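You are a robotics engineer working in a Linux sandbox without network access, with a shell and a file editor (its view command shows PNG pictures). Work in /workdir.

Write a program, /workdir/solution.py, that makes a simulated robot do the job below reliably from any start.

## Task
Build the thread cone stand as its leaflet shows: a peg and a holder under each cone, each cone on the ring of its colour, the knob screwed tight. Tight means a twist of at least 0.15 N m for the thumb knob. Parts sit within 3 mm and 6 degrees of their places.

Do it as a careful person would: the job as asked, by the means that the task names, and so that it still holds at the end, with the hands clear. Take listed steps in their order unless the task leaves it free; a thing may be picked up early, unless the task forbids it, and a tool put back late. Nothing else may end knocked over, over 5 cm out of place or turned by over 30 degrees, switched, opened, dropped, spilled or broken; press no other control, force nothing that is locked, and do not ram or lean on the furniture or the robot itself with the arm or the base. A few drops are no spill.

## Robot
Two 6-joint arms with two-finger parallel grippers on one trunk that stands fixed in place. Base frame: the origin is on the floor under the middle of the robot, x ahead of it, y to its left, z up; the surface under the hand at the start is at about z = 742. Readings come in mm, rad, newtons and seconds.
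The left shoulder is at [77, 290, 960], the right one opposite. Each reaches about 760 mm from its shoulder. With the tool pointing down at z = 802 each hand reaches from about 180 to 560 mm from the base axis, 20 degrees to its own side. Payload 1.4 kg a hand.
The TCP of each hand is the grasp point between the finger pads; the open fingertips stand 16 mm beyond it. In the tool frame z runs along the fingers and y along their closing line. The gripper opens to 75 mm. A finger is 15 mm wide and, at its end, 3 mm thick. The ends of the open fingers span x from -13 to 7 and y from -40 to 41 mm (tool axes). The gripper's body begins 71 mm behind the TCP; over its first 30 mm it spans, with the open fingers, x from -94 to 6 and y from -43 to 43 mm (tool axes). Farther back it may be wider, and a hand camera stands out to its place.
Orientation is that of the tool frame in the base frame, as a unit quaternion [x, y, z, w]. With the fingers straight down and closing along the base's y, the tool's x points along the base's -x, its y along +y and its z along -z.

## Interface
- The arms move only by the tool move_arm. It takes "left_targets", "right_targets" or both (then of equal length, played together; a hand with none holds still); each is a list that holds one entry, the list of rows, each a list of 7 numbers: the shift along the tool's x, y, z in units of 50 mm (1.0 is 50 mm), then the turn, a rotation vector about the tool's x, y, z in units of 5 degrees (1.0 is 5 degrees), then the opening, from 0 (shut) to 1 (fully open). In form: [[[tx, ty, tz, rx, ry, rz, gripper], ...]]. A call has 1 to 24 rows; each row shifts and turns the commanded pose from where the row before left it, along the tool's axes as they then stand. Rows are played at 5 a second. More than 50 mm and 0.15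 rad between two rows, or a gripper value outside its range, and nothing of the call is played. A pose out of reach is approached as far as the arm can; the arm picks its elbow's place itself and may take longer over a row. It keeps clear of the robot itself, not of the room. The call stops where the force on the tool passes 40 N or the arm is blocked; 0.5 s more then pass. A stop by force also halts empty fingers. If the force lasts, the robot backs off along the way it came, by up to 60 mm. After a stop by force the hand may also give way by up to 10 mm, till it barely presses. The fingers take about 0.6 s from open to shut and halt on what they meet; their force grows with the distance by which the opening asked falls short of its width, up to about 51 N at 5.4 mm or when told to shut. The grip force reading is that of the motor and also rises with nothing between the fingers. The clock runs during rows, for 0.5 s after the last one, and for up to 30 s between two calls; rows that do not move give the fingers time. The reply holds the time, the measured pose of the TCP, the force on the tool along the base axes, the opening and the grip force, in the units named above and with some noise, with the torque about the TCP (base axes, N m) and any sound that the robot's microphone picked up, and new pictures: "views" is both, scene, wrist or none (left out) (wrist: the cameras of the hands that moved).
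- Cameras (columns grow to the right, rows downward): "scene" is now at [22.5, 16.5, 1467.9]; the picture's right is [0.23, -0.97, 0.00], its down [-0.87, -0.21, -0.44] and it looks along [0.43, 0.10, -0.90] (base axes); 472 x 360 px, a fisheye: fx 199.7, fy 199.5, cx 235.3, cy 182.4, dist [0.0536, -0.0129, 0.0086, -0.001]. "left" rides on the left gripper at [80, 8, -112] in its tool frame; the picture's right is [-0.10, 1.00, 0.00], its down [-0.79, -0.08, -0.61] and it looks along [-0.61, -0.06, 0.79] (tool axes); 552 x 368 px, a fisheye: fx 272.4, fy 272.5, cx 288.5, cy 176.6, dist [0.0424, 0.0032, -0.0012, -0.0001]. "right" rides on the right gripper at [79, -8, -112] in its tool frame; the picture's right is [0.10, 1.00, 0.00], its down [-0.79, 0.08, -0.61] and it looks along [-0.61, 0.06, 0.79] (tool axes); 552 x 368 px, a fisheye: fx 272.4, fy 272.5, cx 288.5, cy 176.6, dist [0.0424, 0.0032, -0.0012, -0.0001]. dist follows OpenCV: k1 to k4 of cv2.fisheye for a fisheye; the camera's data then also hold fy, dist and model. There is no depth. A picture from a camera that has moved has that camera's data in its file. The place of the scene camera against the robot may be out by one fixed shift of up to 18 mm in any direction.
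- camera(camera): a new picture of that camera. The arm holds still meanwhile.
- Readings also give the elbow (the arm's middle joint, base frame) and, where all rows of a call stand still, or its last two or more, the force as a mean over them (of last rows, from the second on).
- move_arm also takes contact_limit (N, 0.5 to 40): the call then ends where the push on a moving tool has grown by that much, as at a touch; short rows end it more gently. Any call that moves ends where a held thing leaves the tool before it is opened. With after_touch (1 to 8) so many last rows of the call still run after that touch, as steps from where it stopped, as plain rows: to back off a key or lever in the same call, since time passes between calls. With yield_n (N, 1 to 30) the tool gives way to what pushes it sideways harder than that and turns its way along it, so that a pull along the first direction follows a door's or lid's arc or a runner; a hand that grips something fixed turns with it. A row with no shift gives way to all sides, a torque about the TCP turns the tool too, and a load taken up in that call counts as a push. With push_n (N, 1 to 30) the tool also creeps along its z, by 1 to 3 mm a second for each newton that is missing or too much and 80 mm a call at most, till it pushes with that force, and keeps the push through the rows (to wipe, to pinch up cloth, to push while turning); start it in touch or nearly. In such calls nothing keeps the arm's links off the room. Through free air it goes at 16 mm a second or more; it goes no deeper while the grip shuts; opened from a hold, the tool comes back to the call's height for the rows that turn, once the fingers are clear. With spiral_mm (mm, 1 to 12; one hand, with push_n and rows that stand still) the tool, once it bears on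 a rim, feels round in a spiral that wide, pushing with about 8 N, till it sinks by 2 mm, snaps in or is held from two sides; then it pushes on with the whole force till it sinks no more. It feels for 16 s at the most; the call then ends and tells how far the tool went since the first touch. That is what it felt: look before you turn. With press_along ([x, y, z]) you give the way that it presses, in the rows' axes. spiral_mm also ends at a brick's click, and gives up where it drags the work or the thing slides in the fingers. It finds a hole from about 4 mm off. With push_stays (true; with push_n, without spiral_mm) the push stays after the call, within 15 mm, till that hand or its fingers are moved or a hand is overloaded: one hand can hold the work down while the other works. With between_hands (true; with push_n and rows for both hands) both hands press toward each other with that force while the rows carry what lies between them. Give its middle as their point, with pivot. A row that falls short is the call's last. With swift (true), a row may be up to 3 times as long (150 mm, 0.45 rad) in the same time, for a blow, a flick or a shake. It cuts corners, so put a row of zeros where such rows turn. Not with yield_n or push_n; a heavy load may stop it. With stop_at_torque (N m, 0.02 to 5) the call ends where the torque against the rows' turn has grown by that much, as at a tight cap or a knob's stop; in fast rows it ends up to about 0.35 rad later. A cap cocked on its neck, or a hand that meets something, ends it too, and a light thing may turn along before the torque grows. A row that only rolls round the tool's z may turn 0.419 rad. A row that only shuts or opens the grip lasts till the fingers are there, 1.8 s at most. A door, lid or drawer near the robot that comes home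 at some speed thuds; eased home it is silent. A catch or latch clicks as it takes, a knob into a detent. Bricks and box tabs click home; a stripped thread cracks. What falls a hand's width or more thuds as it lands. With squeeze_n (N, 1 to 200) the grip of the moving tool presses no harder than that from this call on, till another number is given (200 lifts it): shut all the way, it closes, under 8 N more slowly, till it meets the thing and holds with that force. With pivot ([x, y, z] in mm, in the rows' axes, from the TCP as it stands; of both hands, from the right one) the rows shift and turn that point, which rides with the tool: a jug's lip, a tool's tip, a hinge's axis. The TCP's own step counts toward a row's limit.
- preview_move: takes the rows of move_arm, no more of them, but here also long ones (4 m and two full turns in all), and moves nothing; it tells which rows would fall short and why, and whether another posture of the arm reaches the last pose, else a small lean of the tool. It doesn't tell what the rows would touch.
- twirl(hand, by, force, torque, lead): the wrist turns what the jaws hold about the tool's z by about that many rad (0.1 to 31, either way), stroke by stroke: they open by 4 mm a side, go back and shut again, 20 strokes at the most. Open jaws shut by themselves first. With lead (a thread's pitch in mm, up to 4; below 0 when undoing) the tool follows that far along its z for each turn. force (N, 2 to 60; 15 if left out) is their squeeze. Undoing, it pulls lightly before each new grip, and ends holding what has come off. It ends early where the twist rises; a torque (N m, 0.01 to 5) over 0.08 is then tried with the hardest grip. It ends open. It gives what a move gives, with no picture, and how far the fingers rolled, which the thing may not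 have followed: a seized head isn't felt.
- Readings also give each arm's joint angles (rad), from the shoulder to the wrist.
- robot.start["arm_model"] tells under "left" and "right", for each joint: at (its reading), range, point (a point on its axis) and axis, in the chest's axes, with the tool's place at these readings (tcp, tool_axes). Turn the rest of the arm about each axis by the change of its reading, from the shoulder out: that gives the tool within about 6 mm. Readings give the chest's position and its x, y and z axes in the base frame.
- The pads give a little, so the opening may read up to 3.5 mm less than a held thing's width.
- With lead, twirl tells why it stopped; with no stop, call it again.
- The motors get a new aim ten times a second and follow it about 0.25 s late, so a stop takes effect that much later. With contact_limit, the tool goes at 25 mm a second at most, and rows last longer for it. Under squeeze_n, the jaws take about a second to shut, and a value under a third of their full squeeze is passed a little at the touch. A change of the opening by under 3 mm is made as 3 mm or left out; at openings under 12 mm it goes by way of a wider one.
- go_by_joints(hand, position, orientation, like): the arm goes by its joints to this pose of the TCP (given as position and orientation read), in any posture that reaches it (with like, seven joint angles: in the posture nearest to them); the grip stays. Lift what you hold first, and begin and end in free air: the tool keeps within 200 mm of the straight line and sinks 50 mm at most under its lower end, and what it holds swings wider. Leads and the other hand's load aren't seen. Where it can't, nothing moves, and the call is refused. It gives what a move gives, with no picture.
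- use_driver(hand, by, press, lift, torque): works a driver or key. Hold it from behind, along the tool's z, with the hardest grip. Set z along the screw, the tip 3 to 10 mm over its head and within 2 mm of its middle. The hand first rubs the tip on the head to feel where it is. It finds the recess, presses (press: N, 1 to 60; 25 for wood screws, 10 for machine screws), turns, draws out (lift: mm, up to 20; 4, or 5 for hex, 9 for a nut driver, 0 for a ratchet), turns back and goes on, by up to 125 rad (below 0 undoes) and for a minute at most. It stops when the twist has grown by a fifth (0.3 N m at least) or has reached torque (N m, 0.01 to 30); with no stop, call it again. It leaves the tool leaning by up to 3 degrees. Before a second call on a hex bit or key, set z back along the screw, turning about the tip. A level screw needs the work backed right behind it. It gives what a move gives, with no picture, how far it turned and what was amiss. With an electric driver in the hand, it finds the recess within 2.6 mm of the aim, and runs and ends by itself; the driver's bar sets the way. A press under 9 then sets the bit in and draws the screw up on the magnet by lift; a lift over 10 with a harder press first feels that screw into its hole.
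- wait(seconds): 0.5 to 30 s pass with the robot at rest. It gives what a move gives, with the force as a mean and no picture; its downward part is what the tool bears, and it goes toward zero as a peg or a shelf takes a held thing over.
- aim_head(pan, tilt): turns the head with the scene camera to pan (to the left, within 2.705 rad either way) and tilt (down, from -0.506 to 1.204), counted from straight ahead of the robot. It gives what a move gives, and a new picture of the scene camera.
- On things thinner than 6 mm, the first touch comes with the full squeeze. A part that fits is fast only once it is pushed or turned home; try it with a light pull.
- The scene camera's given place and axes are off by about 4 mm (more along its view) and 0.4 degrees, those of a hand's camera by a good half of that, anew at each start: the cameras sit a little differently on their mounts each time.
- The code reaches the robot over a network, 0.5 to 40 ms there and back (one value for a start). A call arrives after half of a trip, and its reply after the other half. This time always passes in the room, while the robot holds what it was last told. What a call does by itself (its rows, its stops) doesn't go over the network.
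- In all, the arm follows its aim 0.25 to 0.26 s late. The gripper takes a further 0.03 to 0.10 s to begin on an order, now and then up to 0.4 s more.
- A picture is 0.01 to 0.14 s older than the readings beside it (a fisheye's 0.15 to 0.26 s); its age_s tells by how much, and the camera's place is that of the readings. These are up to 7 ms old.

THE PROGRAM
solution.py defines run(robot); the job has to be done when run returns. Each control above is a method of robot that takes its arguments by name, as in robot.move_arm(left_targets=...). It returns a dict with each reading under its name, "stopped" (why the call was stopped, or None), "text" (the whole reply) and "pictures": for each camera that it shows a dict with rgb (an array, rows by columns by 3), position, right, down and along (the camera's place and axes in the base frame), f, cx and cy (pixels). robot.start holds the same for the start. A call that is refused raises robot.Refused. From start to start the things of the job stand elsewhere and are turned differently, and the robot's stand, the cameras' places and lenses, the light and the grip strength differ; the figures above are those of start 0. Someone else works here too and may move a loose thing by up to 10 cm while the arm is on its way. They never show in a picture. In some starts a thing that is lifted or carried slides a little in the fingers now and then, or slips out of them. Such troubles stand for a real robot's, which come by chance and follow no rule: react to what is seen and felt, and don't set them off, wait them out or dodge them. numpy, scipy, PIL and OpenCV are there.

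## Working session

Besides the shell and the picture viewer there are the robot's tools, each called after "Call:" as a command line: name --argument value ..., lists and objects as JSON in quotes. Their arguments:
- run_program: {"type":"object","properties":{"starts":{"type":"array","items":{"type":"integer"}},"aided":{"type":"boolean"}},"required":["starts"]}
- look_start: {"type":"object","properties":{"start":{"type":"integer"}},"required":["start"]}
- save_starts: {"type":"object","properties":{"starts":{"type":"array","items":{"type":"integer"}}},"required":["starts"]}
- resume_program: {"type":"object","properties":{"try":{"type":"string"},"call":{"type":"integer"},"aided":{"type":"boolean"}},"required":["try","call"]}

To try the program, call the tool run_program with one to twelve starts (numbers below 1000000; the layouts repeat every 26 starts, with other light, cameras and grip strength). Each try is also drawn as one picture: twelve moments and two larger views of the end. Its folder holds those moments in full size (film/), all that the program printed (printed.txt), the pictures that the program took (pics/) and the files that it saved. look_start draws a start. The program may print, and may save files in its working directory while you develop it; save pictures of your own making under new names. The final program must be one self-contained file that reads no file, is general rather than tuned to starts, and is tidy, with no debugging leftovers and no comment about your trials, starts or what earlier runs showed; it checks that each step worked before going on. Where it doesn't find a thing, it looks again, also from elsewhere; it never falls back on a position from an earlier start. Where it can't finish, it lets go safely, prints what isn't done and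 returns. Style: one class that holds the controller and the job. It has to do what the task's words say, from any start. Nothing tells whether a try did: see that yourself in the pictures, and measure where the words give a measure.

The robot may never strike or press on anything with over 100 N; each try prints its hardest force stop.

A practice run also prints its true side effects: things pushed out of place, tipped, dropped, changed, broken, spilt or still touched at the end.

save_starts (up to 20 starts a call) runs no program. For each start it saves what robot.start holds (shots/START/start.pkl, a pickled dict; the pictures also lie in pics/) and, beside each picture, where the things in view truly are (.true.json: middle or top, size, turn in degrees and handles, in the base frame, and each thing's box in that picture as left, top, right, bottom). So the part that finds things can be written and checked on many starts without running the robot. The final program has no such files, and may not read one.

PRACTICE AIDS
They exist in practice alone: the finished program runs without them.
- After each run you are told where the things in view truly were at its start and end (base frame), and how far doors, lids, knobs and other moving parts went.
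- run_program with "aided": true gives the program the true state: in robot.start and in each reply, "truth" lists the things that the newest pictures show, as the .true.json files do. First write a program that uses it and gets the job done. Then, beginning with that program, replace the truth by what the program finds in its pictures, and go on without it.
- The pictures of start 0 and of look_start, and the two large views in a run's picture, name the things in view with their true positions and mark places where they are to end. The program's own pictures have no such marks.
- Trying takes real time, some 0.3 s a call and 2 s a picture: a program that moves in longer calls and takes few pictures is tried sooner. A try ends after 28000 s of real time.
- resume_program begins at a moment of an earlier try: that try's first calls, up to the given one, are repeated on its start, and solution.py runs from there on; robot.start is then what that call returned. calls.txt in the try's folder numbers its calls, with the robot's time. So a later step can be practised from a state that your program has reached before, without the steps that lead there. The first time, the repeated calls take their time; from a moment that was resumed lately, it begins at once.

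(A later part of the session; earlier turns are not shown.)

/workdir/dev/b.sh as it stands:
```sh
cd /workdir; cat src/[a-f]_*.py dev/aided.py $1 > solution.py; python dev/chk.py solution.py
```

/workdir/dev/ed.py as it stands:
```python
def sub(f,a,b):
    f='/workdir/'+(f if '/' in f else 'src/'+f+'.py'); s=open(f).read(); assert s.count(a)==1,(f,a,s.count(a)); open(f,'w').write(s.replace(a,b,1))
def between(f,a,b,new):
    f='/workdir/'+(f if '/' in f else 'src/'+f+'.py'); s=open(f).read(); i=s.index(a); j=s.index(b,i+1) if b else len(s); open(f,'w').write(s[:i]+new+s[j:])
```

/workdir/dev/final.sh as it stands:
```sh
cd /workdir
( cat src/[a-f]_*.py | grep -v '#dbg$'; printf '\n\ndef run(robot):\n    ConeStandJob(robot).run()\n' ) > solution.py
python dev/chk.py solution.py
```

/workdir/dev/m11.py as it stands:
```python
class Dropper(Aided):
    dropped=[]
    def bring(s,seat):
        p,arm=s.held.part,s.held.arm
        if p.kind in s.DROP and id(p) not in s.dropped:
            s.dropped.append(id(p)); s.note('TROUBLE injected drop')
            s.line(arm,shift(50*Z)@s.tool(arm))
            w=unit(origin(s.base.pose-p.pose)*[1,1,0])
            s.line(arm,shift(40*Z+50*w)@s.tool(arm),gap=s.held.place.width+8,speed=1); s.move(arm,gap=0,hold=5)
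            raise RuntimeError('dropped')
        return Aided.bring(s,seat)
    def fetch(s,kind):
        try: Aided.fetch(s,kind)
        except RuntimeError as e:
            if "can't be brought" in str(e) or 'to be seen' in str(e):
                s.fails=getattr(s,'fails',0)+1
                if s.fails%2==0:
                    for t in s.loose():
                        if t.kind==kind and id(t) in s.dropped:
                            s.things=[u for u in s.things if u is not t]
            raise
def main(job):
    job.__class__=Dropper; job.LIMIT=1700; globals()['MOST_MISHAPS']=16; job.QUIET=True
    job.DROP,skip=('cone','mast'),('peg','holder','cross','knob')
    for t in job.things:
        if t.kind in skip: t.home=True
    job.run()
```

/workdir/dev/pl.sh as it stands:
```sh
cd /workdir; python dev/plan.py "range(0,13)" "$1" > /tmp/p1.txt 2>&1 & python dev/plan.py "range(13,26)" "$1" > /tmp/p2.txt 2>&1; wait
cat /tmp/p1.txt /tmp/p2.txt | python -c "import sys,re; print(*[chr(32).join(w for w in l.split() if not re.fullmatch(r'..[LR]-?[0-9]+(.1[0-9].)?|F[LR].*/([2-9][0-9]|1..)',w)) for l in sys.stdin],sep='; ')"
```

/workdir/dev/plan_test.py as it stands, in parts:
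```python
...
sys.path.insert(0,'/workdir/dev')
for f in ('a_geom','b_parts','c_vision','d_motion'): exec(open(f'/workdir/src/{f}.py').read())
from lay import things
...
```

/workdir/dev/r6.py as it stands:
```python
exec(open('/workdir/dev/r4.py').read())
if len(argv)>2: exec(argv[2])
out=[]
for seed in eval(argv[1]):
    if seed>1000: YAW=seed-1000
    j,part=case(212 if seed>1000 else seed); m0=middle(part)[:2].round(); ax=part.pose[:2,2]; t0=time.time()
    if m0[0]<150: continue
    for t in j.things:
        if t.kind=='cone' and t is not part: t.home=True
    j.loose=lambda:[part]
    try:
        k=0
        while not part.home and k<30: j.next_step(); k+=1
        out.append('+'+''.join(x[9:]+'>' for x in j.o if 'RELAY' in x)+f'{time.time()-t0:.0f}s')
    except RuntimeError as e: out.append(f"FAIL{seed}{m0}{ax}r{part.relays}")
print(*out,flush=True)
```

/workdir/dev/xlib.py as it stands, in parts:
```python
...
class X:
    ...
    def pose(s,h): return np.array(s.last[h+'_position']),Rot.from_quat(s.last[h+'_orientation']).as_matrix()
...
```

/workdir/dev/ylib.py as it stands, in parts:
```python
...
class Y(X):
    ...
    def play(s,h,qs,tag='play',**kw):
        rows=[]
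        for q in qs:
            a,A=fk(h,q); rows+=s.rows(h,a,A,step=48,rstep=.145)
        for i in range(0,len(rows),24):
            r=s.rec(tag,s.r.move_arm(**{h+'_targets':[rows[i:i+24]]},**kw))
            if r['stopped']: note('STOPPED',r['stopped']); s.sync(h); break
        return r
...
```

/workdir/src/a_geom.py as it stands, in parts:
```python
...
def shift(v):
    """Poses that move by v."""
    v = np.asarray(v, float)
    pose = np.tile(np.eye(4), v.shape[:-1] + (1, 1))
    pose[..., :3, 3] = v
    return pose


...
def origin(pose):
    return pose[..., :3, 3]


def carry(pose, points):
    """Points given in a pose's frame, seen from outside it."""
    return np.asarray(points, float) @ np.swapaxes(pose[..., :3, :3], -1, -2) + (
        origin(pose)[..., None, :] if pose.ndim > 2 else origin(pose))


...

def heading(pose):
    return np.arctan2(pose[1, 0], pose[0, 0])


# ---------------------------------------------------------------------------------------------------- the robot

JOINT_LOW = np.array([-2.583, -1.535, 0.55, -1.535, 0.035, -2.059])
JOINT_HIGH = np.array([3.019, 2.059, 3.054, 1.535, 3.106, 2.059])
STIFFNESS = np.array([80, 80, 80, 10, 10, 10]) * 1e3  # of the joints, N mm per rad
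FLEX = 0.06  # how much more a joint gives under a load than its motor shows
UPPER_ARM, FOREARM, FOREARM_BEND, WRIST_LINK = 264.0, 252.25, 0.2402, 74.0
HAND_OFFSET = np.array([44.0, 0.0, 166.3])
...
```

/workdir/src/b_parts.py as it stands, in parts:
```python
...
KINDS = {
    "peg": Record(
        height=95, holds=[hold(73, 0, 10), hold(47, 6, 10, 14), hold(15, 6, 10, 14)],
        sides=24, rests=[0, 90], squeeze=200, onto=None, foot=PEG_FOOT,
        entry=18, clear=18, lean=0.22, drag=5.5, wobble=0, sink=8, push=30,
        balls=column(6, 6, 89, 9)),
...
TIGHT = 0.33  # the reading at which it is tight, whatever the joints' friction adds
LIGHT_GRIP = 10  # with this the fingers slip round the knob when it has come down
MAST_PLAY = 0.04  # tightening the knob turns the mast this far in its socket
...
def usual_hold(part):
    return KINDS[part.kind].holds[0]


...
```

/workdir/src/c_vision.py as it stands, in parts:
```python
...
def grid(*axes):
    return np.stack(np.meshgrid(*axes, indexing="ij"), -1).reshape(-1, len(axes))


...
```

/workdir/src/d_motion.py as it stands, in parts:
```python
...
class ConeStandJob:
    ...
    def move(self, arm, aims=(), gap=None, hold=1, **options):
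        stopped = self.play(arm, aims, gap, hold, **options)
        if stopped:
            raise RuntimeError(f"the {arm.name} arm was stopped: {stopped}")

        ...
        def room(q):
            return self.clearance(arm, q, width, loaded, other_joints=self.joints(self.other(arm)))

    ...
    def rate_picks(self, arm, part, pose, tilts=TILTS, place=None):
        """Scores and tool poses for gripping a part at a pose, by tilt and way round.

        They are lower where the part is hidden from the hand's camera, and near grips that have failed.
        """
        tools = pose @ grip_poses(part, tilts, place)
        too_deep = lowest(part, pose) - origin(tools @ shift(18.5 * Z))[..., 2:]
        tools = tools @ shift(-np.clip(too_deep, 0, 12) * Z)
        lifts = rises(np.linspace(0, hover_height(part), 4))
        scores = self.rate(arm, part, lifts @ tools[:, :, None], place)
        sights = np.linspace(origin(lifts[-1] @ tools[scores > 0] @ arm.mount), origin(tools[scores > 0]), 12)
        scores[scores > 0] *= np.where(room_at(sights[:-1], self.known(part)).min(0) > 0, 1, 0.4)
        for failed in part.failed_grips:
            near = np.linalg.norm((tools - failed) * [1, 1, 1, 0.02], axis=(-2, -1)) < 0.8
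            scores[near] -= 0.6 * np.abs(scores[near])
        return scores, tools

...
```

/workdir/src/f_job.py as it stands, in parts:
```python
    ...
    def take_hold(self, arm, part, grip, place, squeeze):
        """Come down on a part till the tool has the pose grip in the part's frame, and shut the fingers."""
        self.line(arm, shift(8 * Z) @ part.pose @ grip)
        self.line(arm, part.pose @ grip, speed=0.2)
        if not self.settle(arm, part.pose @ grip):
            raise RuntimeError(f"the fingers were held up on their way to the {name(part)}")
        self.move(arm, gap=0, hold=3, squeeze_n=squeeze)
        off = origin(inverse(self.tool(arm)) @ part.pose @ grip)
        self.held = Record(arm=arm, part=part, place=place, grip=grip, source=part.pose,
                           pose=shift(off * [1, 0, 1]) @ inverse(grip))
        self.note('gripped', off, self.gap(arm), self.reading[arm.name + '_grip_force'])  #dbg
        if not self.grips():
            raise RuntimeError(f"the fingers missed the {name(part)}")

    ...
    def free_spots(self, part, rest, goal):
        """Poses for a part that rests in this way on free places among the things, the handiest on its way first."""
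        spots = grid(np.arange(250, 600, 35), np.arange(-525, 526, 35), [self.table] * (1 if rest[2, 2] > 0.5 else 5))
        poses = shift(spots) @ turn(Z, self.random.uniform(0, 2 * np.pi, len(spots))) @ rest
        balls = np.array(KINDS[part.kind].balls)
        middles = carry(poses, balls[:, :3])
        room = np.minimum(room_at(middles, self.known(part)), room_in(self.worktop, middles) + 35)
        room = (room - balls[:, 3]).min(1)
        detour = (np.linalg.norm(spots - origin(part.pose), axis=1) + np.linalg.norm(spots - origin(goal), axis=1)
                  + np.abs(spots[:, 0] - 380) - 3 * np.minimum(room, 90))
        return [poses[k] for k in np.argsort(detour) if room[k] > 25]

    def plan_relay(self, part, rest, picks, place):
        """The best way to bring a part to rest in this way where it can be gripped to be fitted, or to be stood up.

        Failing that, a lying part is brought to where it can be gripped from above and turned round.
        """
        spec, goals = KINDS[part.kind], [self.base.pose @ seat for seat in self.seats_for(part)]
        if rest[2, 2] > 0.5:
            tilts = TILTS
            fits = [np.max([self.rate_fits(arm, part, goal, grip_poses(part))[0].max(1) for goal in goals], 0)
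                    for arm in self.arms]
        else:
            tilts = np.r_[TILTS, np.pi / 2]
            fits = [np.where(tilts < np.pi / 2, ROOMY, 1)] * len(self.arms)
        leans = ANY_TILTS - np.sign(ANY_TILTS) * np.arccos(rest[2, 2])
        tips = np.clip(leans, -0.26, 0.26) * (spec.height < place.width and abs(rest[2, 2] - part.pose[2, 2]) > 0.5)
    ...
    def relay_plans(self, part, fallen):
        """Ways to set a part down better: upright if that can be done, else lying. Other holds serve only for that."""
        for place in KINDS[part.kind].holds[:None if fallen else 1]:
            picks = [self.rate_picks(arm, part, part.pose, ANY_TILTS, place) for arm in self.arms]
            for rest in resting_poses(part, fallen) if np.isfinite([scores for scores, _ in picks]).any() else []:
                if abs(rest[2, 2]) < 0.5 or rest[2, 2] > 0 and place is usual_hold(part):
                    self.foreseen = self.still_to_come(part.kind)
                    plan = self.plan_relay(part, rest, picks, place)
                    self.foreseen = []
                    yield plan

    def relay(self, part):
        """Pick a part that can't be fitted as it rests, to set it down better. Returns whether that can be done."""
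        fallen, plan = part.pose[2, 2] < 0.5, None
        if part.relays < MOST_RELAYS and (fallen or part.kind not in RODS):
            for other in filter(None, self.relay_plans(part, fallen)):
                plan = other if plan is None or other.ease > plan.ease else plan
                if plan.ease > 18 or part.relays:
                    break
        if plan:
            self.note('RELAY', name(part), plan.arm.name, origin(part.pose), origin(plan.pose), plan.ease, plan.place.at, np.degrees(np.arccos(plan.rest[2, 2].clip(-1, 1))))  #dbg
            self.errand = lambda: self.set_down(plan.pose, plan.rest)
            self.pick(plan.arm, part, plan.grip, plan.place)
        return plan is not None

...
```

Call:
run_program --starts '[191,197,185,187,205,195]' --aided true

```text
start 191: the program ran to its end; ended at 1576 s after 736 calls; force stops 0; side effects: cs red on the floor; cs blue on the floor; picture: runs/043_start191/film.png
truly, at the start (base frame, mm): cone stand base middle [401.0, -171.0, 755.0], turned -16.0 degrees; spool peg middle [645.0, 143.0, 796.0], turned -114.0 degrees; cone holder middle [433.0, 182.0, 756.0], turned 31.0 degrees; red thread cone middle [384.0, -531.0, 799.0], turned -113.0 degrees; spool peg middle [624.0, 97.0, 796.0], turned -114.0 degrees; cone holder middle [440.0, 280.0, 756.0], turned 32.0 degrees; yellow thread cone middle [549.0, -293.0, 799.0], turned 75.0 degrees; spool peg middle [604.0, 52.0, 796.0], turned -114.0 degrees; cone holder middle [432.0, 21.0, 756.0], turned -147.0 degrees; green thread cone middle [522.0, -451.0, 799.0], turned 164.0 degrees; spool peg middle [583.0, 6.0, 796.0], turned -114.0 degrees; cone holder middle [532.0, 338.0, 756.0], turned 101.0 degrees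; blue thread cone middle [600.0, -185.0, 799.0], turned 42.0 degrees; square mast middle [563.0, -39.0, 854.0], turned -114.0 degrees; thread guide cross middle [274.0, -429.0, 751.0], turned -175.0 degrees; thumb knob middle [392.0, 117.0, 752.0], turned -112.0 degrees
truly, at the end (base frame, mm): cone stand base middle [401.0, -171.0, 755.0], turned -16.0 degrees; cone holder middle [433.0, 182.0, 756.0], turned 31.0 degrees; red thread cone middle [-226.0, -556.0, 29.0], turned 21.0 degrees; cone holder middle [440.0, 280.0, 756.0], turned 32.0 degrees; yellow thread cone middle [436.0, -235.0, 825.0], turned -116.0 degrees; green thread cone middle [466.0, -136.0, 825.0], turned -166.0 degrees; spool peg middle [580.0, 6.0, 796.0], turned -114.0 degrees; cone holder middle [532.0, 338.0, 756.0], turned 101.0 degrees; square mast middle [421.0, -50.0, 772.0], turned 74.0 degrees; thread guide cross middle [254.0, -398.0, 751.0], turned -173.0 degrees; thumb knob middle [392.0, 117.0, 752.0], turned -112.0 degrees
Looking again, because dropped.
Looking again, because the mast did not go in.
Looking again, because the mast did not go in.
Looking again, because dropped.
Looking again, because dropped.
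Looking again, because dropped.
Looking again, because dropped.
Looking again, because the blue cone is not at its seat.
Looking again, because the fingers missed the blue cone.
Looking again, because the blue cone is not at its seat.
Looking again, because no cone is to be seen.
Looking again, because no cone is to be seen.
The stand is built.

start 197: the program ran to its end; ended at 1795 s after 933 calls; force stops 1, the hardest at 42 N; side effects: cs red on the floor; picture: runs/043_start197/film.png
truly, at the start (base frame, mm): cone stand base middle [503.0, 52.0, 745.0], turned -176.0 degrees; spool peg middle [427.0, 408.0, 785.0], turned -78.0 degrees; cone holder middle [316.0, 235.0, 746.0], turned -133.0 degrees; red thread cone middle [300.0, -56.0, 789.0], turned 39.0 degrees; spool peg middle [438.0, 359.0, 785.0], turned -78.0 degrees; cone holder middle [321.0, 161.0, 746.0], turned -100.0 degrees; yellow thread cone middle [285.0, 52.0, 789.0], turned -166.0 degrees; spool peg middle [449.0, 310.0, 785.0], turned -78.0 degrees; cone holder middle [671.0, 302.0, 746.0], turned -160.0 degrees; green thread cone middle [586.0, -113.0, 789.0], turned -132.0 degrees; spool peg middle [459.0, 261.0, 785.0], turned -78.0 degrees; cone holder middle [271.0, 453.0, 746.0], turned 79.0 degrees; blue thread cone middle [569.0, -225.0, 789.0], turned 161.0 degrees; square mast middle [470.0, 212.0, 844.0], turned -78.0 degrees; thread guide cross middle [397.0, -215.0, 741.0], turned -135.0 degrees; thumb knob middle [318.0, 351.0, 741.0], turned -48.0 degrees
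truly, at the end (base frame, mm): cone stand base middle [501.0, 53.0, 745.0], turned -175.0 degrees; spool peg middle [427.0, 408.0, 785.0], turned -78.0 degrees; cone holder middle [316.0, 235.0, 746.0], turned -133.0 degrees; red thread cone middle [554.0, -181.0, 18.0], turned -171.0 degrees; spool peg middle [438.0, 359.0, 785.0], turned -78.0 degrees; cone holder middle [321.0, 161.0, 746.0], turned -100.0 degrees; yellow thread cone middle [224.0, 143.0, 756.0], turned -147.0 degrees; spool peg middle [449.0, 310.0, 785.0], turned -78.0 degrees; cone holder middle [671.0, 302.0, 746.0], turned -160.0 degrees; green thread cone middle [512.0, -139.0, 756.0], turned -61.0 degrees; spool peg middle [459.0, 261.0, 785.0], turned -78.0 degrees; cone holder middle [271.0, 453.0, 746.0], turned 79.0 degrees; blue thread cone middle [458.0, -246.0, 756.0], turned 91.0 degrees; square mast middle [501.0, 53.0, 846.0], turned -175.0 degrees; thread guide cross middle [397.0, -215.0, 741.0], turned -135.0 degrees; thumb knob middle [318.0, 351.0, 741.0], turned -48.0 degrees
Looking again, because dropped.
Looking again, because the mast did not go in.
Looking again, because the mast did not go in.
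Looking again, because the mast did not go in.
Looking again, because the mast did not go in.
Looking again, because the mast did not go in.
Looking again, because dropped.
Looking again, because the left arm could not get where it was sent.
Looking again, because dropped.
Looking again, because dropped.
Looking again, because the right arm was stopped: stopped in row 1 (right hand): the force on the tool passed its limit at 42 N (the readings are from after the stop); the commanded pose is now the measured one.

start 185: the program ran to its end; ended at 889 s after 420 calls; force stops 0; side effects: none; picture: runs/043_start185/film.png
truly, at the start (base frame, mm): cone stand base middle [473.0, -258.0, 746.0], turned -102.0 degrees; spool peg middle [528.0, 88.0, 787.0], turned -120.0 degrees; cone holder middle [516.0, 198.0, 747.0], turned 115.0 degrees; red thread cone middle [543.0, -440.0, 790.0], turned 28.0 degrees; spool peg middle [503.0, 44.0, 787.0], turned -120.0 degrees; cone holder middle [322.0, 41.0, 747.0], turned 63.0 degrees; yellow thread cone middle [240.0, -308.0, 790.0], turned 164.0 degrees; spool peg middle [478.0, 1.0, 787.0], turned -120.0 degrees; cone holder middle [316.0, -215.0, 747.0], turned -175.0 degrees; green thread cone middle [443.0, -441.0, 790.0], turned 43.0 degrees; spool peg middle [453.0, -42.0, 787.0], turned -120.0 degrees; cone holder middle [346.0, -57.0, 747.0], turned 171.0 degrees; blue thread cone middle [237.0, -203.0, 790.0], turned 171.0 degrees; square mast middle [428.0, -86.0, 845.0], turned -120.0 degrees; thread guide cross middle [260.0, -507.0, 742.0], turned -19.0 degrees; peg holder middle [477.0, -1.0, 746.0], turned -120.0 degrees
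truly, at the end (base frame, mm): cone stand base middle [473.0, -258.0, 746.0], turned -102.0 degrees; spool peg middle [528.0, 88.0, 787.0], turned -120.0 degrees; red thread cone middle [434.0, -196.0, 816.0], turned -28.0 degrees; spool peg middle [503.0, 44.0, 787.0], turned -120.0 degrees; cone holder middle [322.0, 41.0, 747.0], turned 63.0 degrees; yellow thread cone middle [411.0, -299.0, 816.0], turned -172.0 degrees; spool peg middle [478.0, 1.0, 787.0], turned -120.0 degrees; cone holder middle [308.0, -210.0, 747.0], turned -173.0 degrees; green thread cone middle [513.0, -320.0, 816.0], turned -48.0 degrees; spool peg middle [453.0, -42.0, 787.0], turned -120.0 degrees; cone holder middle [346.0, -57.0, 747.0], turned 171.0 degrees; blue thread cone middle [536.0, -219.0, 816.0], turned -63.0 degrees; square mast middle [351.0, -192.0, 754.0], turned -25.0 degrees; thread guide cross middle [250.0, -517.0, 742.0], turned -11.0 degrees; thumb knob middle [603.0, 48.0, 743.0], turned -55.0 degrees
Looking again, because dropped.
Looking again, because the mast can't be brought to its place.
Looking again, because the mast can't be brought to its place.
Looking again, because dropped.
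Looking again, because dropped.
Looking again, because dropped.
Looking again, because dropped.
The stand is built.

start 187: the program ran to its end; ended at 888 s after 413 calls; force stops 0; side effects: none; picture: runs/043_start187/film.png
truly, at the start (base frame, mm): cone stand base middle [429.0, -140.0, 744.0], turned 166.0 degrees; spool peg middle [592.0, 227.0, 785.0], turned -103.0 degrees; cone holder middle [635.0, -2.0, 745.0], turned -166.0 degrees; red thread cone middle [530.0, -328.0, 788.0], turned -61.0 degrees; spool peg middle [580.0, 179.0, 785.0], turned -103.0 degrees; cone holder middle [422.0, 119.0, 745.0], turned -177.0 degrees; yellow thread cone middle [570.0, -239.0, 788.0], turned 82.0 degrees; cone holder middle [463.0, 236.0, 745.0], turned -68.0 degrees; green thread cone middle [392.0, -543.0, 788.0], turned 93.0 degrees; spool peg middle [558.0, 81.0, 785.0], turned -103.0 degrees; cone holder middle [638.0, 95.0, 745.0], turned -102.0 degrees; blue thread cone middle [254.0, -264.0, 788.0], turned -147.0 degrees; square mast middle [546.0, 33.0, 843.0], turned -103.0 degrees; thread guide cross middle [397.0, -333.0, 740.0], turned 154.0 degrees; thumb knob middle [358.0, 171.0, 741.0], turned 60.0 degrees; peg holder middle [568.0, 128.0, 744.0], turned -103.0 degrees
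truly, at the end (base frame, mm): cone stand base middle [429.0, -140.0, 744.0], turned 166.0 degrees; cone holder middle [643.0, 37.0, 745.0], turned -156.0 degrees; red thread cone middle [485.0, -108.0, 814.0], turned -176.0 degrees; cone holder middle [422.0, 119.0, 745.0], turned -177.0 degrees; yellow thread cone middle [389.0, -79.0, 814.0], turned -28.0 degrees; cone holder middle [463.0, 236.0, 745.0], turned -68.0 degrees; green thread cone middle [369.0, -177.0, 814.0], turned -35.0 degrees; blue thread cone middle [453.0, -201.0, 814.0], turned -77.0 degrees; square mast middle [629.0, -27.0, 754.0], turned -13.0 degrees; thread guide cross middle [389.0, -334.0, 740.0], turned 154.0 degrees; thumb knob middle [358.0, 171.0, 741.0], turned 60.0 degrees
Looking again, because dropped.
Looking again, because the mast can't be brought to its place.
Looking again, because the mast can't be brought to its place.
Looking again, because dropped.
Looking again, because dropped.
Looking again, because dropped.
Looking again, because dropped.
The stand is built.

start 205: the program ran to its end; ended at 1107 s after 516 calls; force stops 0; side effects: none; picture: runs/043_start205/film.png
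truly, at the start (base frame, mm): cone stand base middle [426.0, -155.0, 753.0], turned 77.0 degrees; cone holder middle [389.0, 60.0, 754.0], turned -33.0 degrees; red thread cone middle [458.0, -538.0, 797.0], turned -115.0 degrees; cone holder middle [402.0, 167.0, 754.0], turned -15.0 degrees; yellow thread cone middle [595.0, -171.0, 797.0], turned 34.0 degrees; cone holder middle [304.0, 27.0, 754.0], turned -164.0 degrees; green thread cone middle [328.0, -493.0, 797.0], turned -137.0 degrees; spool peg middle [598.0, 13.0, 793.0], turned -111.0 degrees; cone holder middle [564.0, 243.0, 754.0], turned 169.0 degrees; blue thread cone middle [241.0, -392.0, 797.0], turned -60.0 degrees; square mast middle [580.0, -34.0, 852.0], turned -111.0 degrees; thread guide cross middle [429.0, -357.0, 749.0], turned -173.0 degrees; thumb knob middle [638.0, 311.0, 749.0], turned -68.0 degrees
truly, at the end (base frame, mm): cone stand base middle [426.0, -155.0, 753.0], turned 77.0 degrees; spool peg middle [651.0, 153.0, 793.0], turned -111.0 degrees; cone holder middle [389.0, 60.0, 754.0], turned -33.0 degrees; red thread cone middle [461.0, -216.0, 823.0], turned -151.0 degrees; cone holder middle [402.0, 167.0, 754.0], turned -15.0 degrees; yellow thread cone middle [488.0, -115.0, 823.0], turned -148.0 degrees; cone holder middle [304.0, 27.0, 754.0], turned -164.0 degrees; green thread cone middle [387.0, -93.0, 823.0], turned 10.0 degrees; cone holder middle [564.0, 243.0, 754.0], turned 169.0 degrees; blue thread cone middle [362.0, -192.0, 823.0], turned 32.0 degrees; thread guide cross middle [424.0, -364.0, 749.0], turned 175.0 degrees; thumb knob middle [638.0, 311.0, 749.0], turned -68.0 degrees
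Looking again, because dropped.
Looking again, because the mast can't be brought to its place.
Looking again, because the mast can't be brought to its place.
Looking again, because the right arm was stopped: stopped in row 6 (right hand): the held thing left the tool; the commanded pose is now the measured one.
Looking again, because dropped.
Looking again, because dropped.
Looking again, because dropped.
Looking again, because dropped.
Looking again, because the right arm was stopped: stopped in row 5 (right hand): the held thing left the tool; the commanded pose is now the measured one.
The stand is built.

start 195: the program ran to its end; ended at 1217 s after 567 calls; force stops 3, the hardest at 55 N; side effects: none; picture: runs/043_start195/film.png
truly, at the start (base frame, mm): cone stand base middle [379.0, 25.0, 762.0], turned -167.0 degrees; spool peg middle [458.0, 524.0, 803.0], turned -81.0 degrees; cone holder middle [298.0, 300.0, 763.0], turned 5.0 degrees; red thread cone middle [555.0, 104.0, 806.0], turned 145.0 degrees; spool peg middle [466.0, 475.0, 803.0], turned -81.0 degrees; cone holder middle [396.0, 234.0, 763.0], turned -124.0 degrees; yellow thread cone middle [696.0, -178.0, 806.0], turned -168.0 degrees; spool peg middle [474.0, 425.0, 803.0], turned -81.0 degrees; cone holder middle [557.0, 266.0, 763.0], turned 11.0 degrees; green thread cone middle [537.0, -127.0, 806.0], turned 104.0 degrees; spool peg middle [482.0, 376.0, 803.0], turned -81.0 degrees; cone holder middle [254.0, 459.0, 763.0], turned 40.0 degrees; blue thread cone middle [616.0, -68.0, 806.0], turned -82.0 degrees; square mast middle [490.0, 327.0, 861.0], turned -81.0 degrees; thread guide cross middle [380.0, -184.0, 758.0], turned -164.0 degrees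; thumb knob middle [349.0, 372.0, 759.0], turned 50.0 degrees
truly, at the end (base frame, mm): cone stand base middle [379.0, 25.0, 762.0], turned -167.0 degrees; spool peg middle [458.0, 524.0, 803.0], turned -81.0 degrees; cone holder middle [298.0, 300.0, 763.0], turned 5.0 degrees; red thread cone middle [415.0, 86.0, 832.0], turned 75.0 degrees; spool peg middle [466.0, 475.0, 803.0], turned -81.0 degrees; cone holder middle [396.0, 234.0, 763.0], turned -124.0 degrees; yellow thread cone middle [316.0, 64.0, 832.0], turned 167.0 degrees; spool peg middle [474.0, 425.0, 803.0], turned -81.0 degrees; cone holder middle [558.0, 299.0, 763.0], turned 18.0 degrees; green thread cone middle [340.0, -38.0, 832.0], turned 142.0 degrees; spool peg middle [482.0, 376.0, 803.0], turned -81.0 degrees; cone holder middle [254.0, 459.0, 763.0], turned 40.0 degrees; blue thread cone middle [444.0, -12.0, 832.0], turned -137.0 degrees; square mast middle [379.0, 25.0, 863.0], turned -167.0 degrees; thread guide cross middle [380.0, -184.0, 758.0], turned -164.0 degrees; thumb knob middle [349.0, 372.0, 759.0], turned 50.0 degrees
Looking again, because dropped.
Looking again, because the fingers missed the mast.
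Looking again, because dropped.
Looking again, because dropped.
Looking again, because dropped.
Looking again, because dropped.
Looking again, because the fingers were held up on their way to the blue cone.
Looking again, because the right arm was stopped: stopped in row 1 (right hand): the force on the tool passed its limit at 55 N (the readings are from after the stop); the commanded pose is now the measured one.
Looking again, because the right arm was stopped: stopped in row 1 (right hand): the force on the tool passed its limit at 40 N (the readings are from after the stop); the commanded pose is now the measured one.
Looking again, because the right arm was stopped: stopped in row 1 (right hand): the force on the tool passed its limit at 46 N (the readings are from after the stop); the commanded pose is now the measured one.
The stand is built.
```

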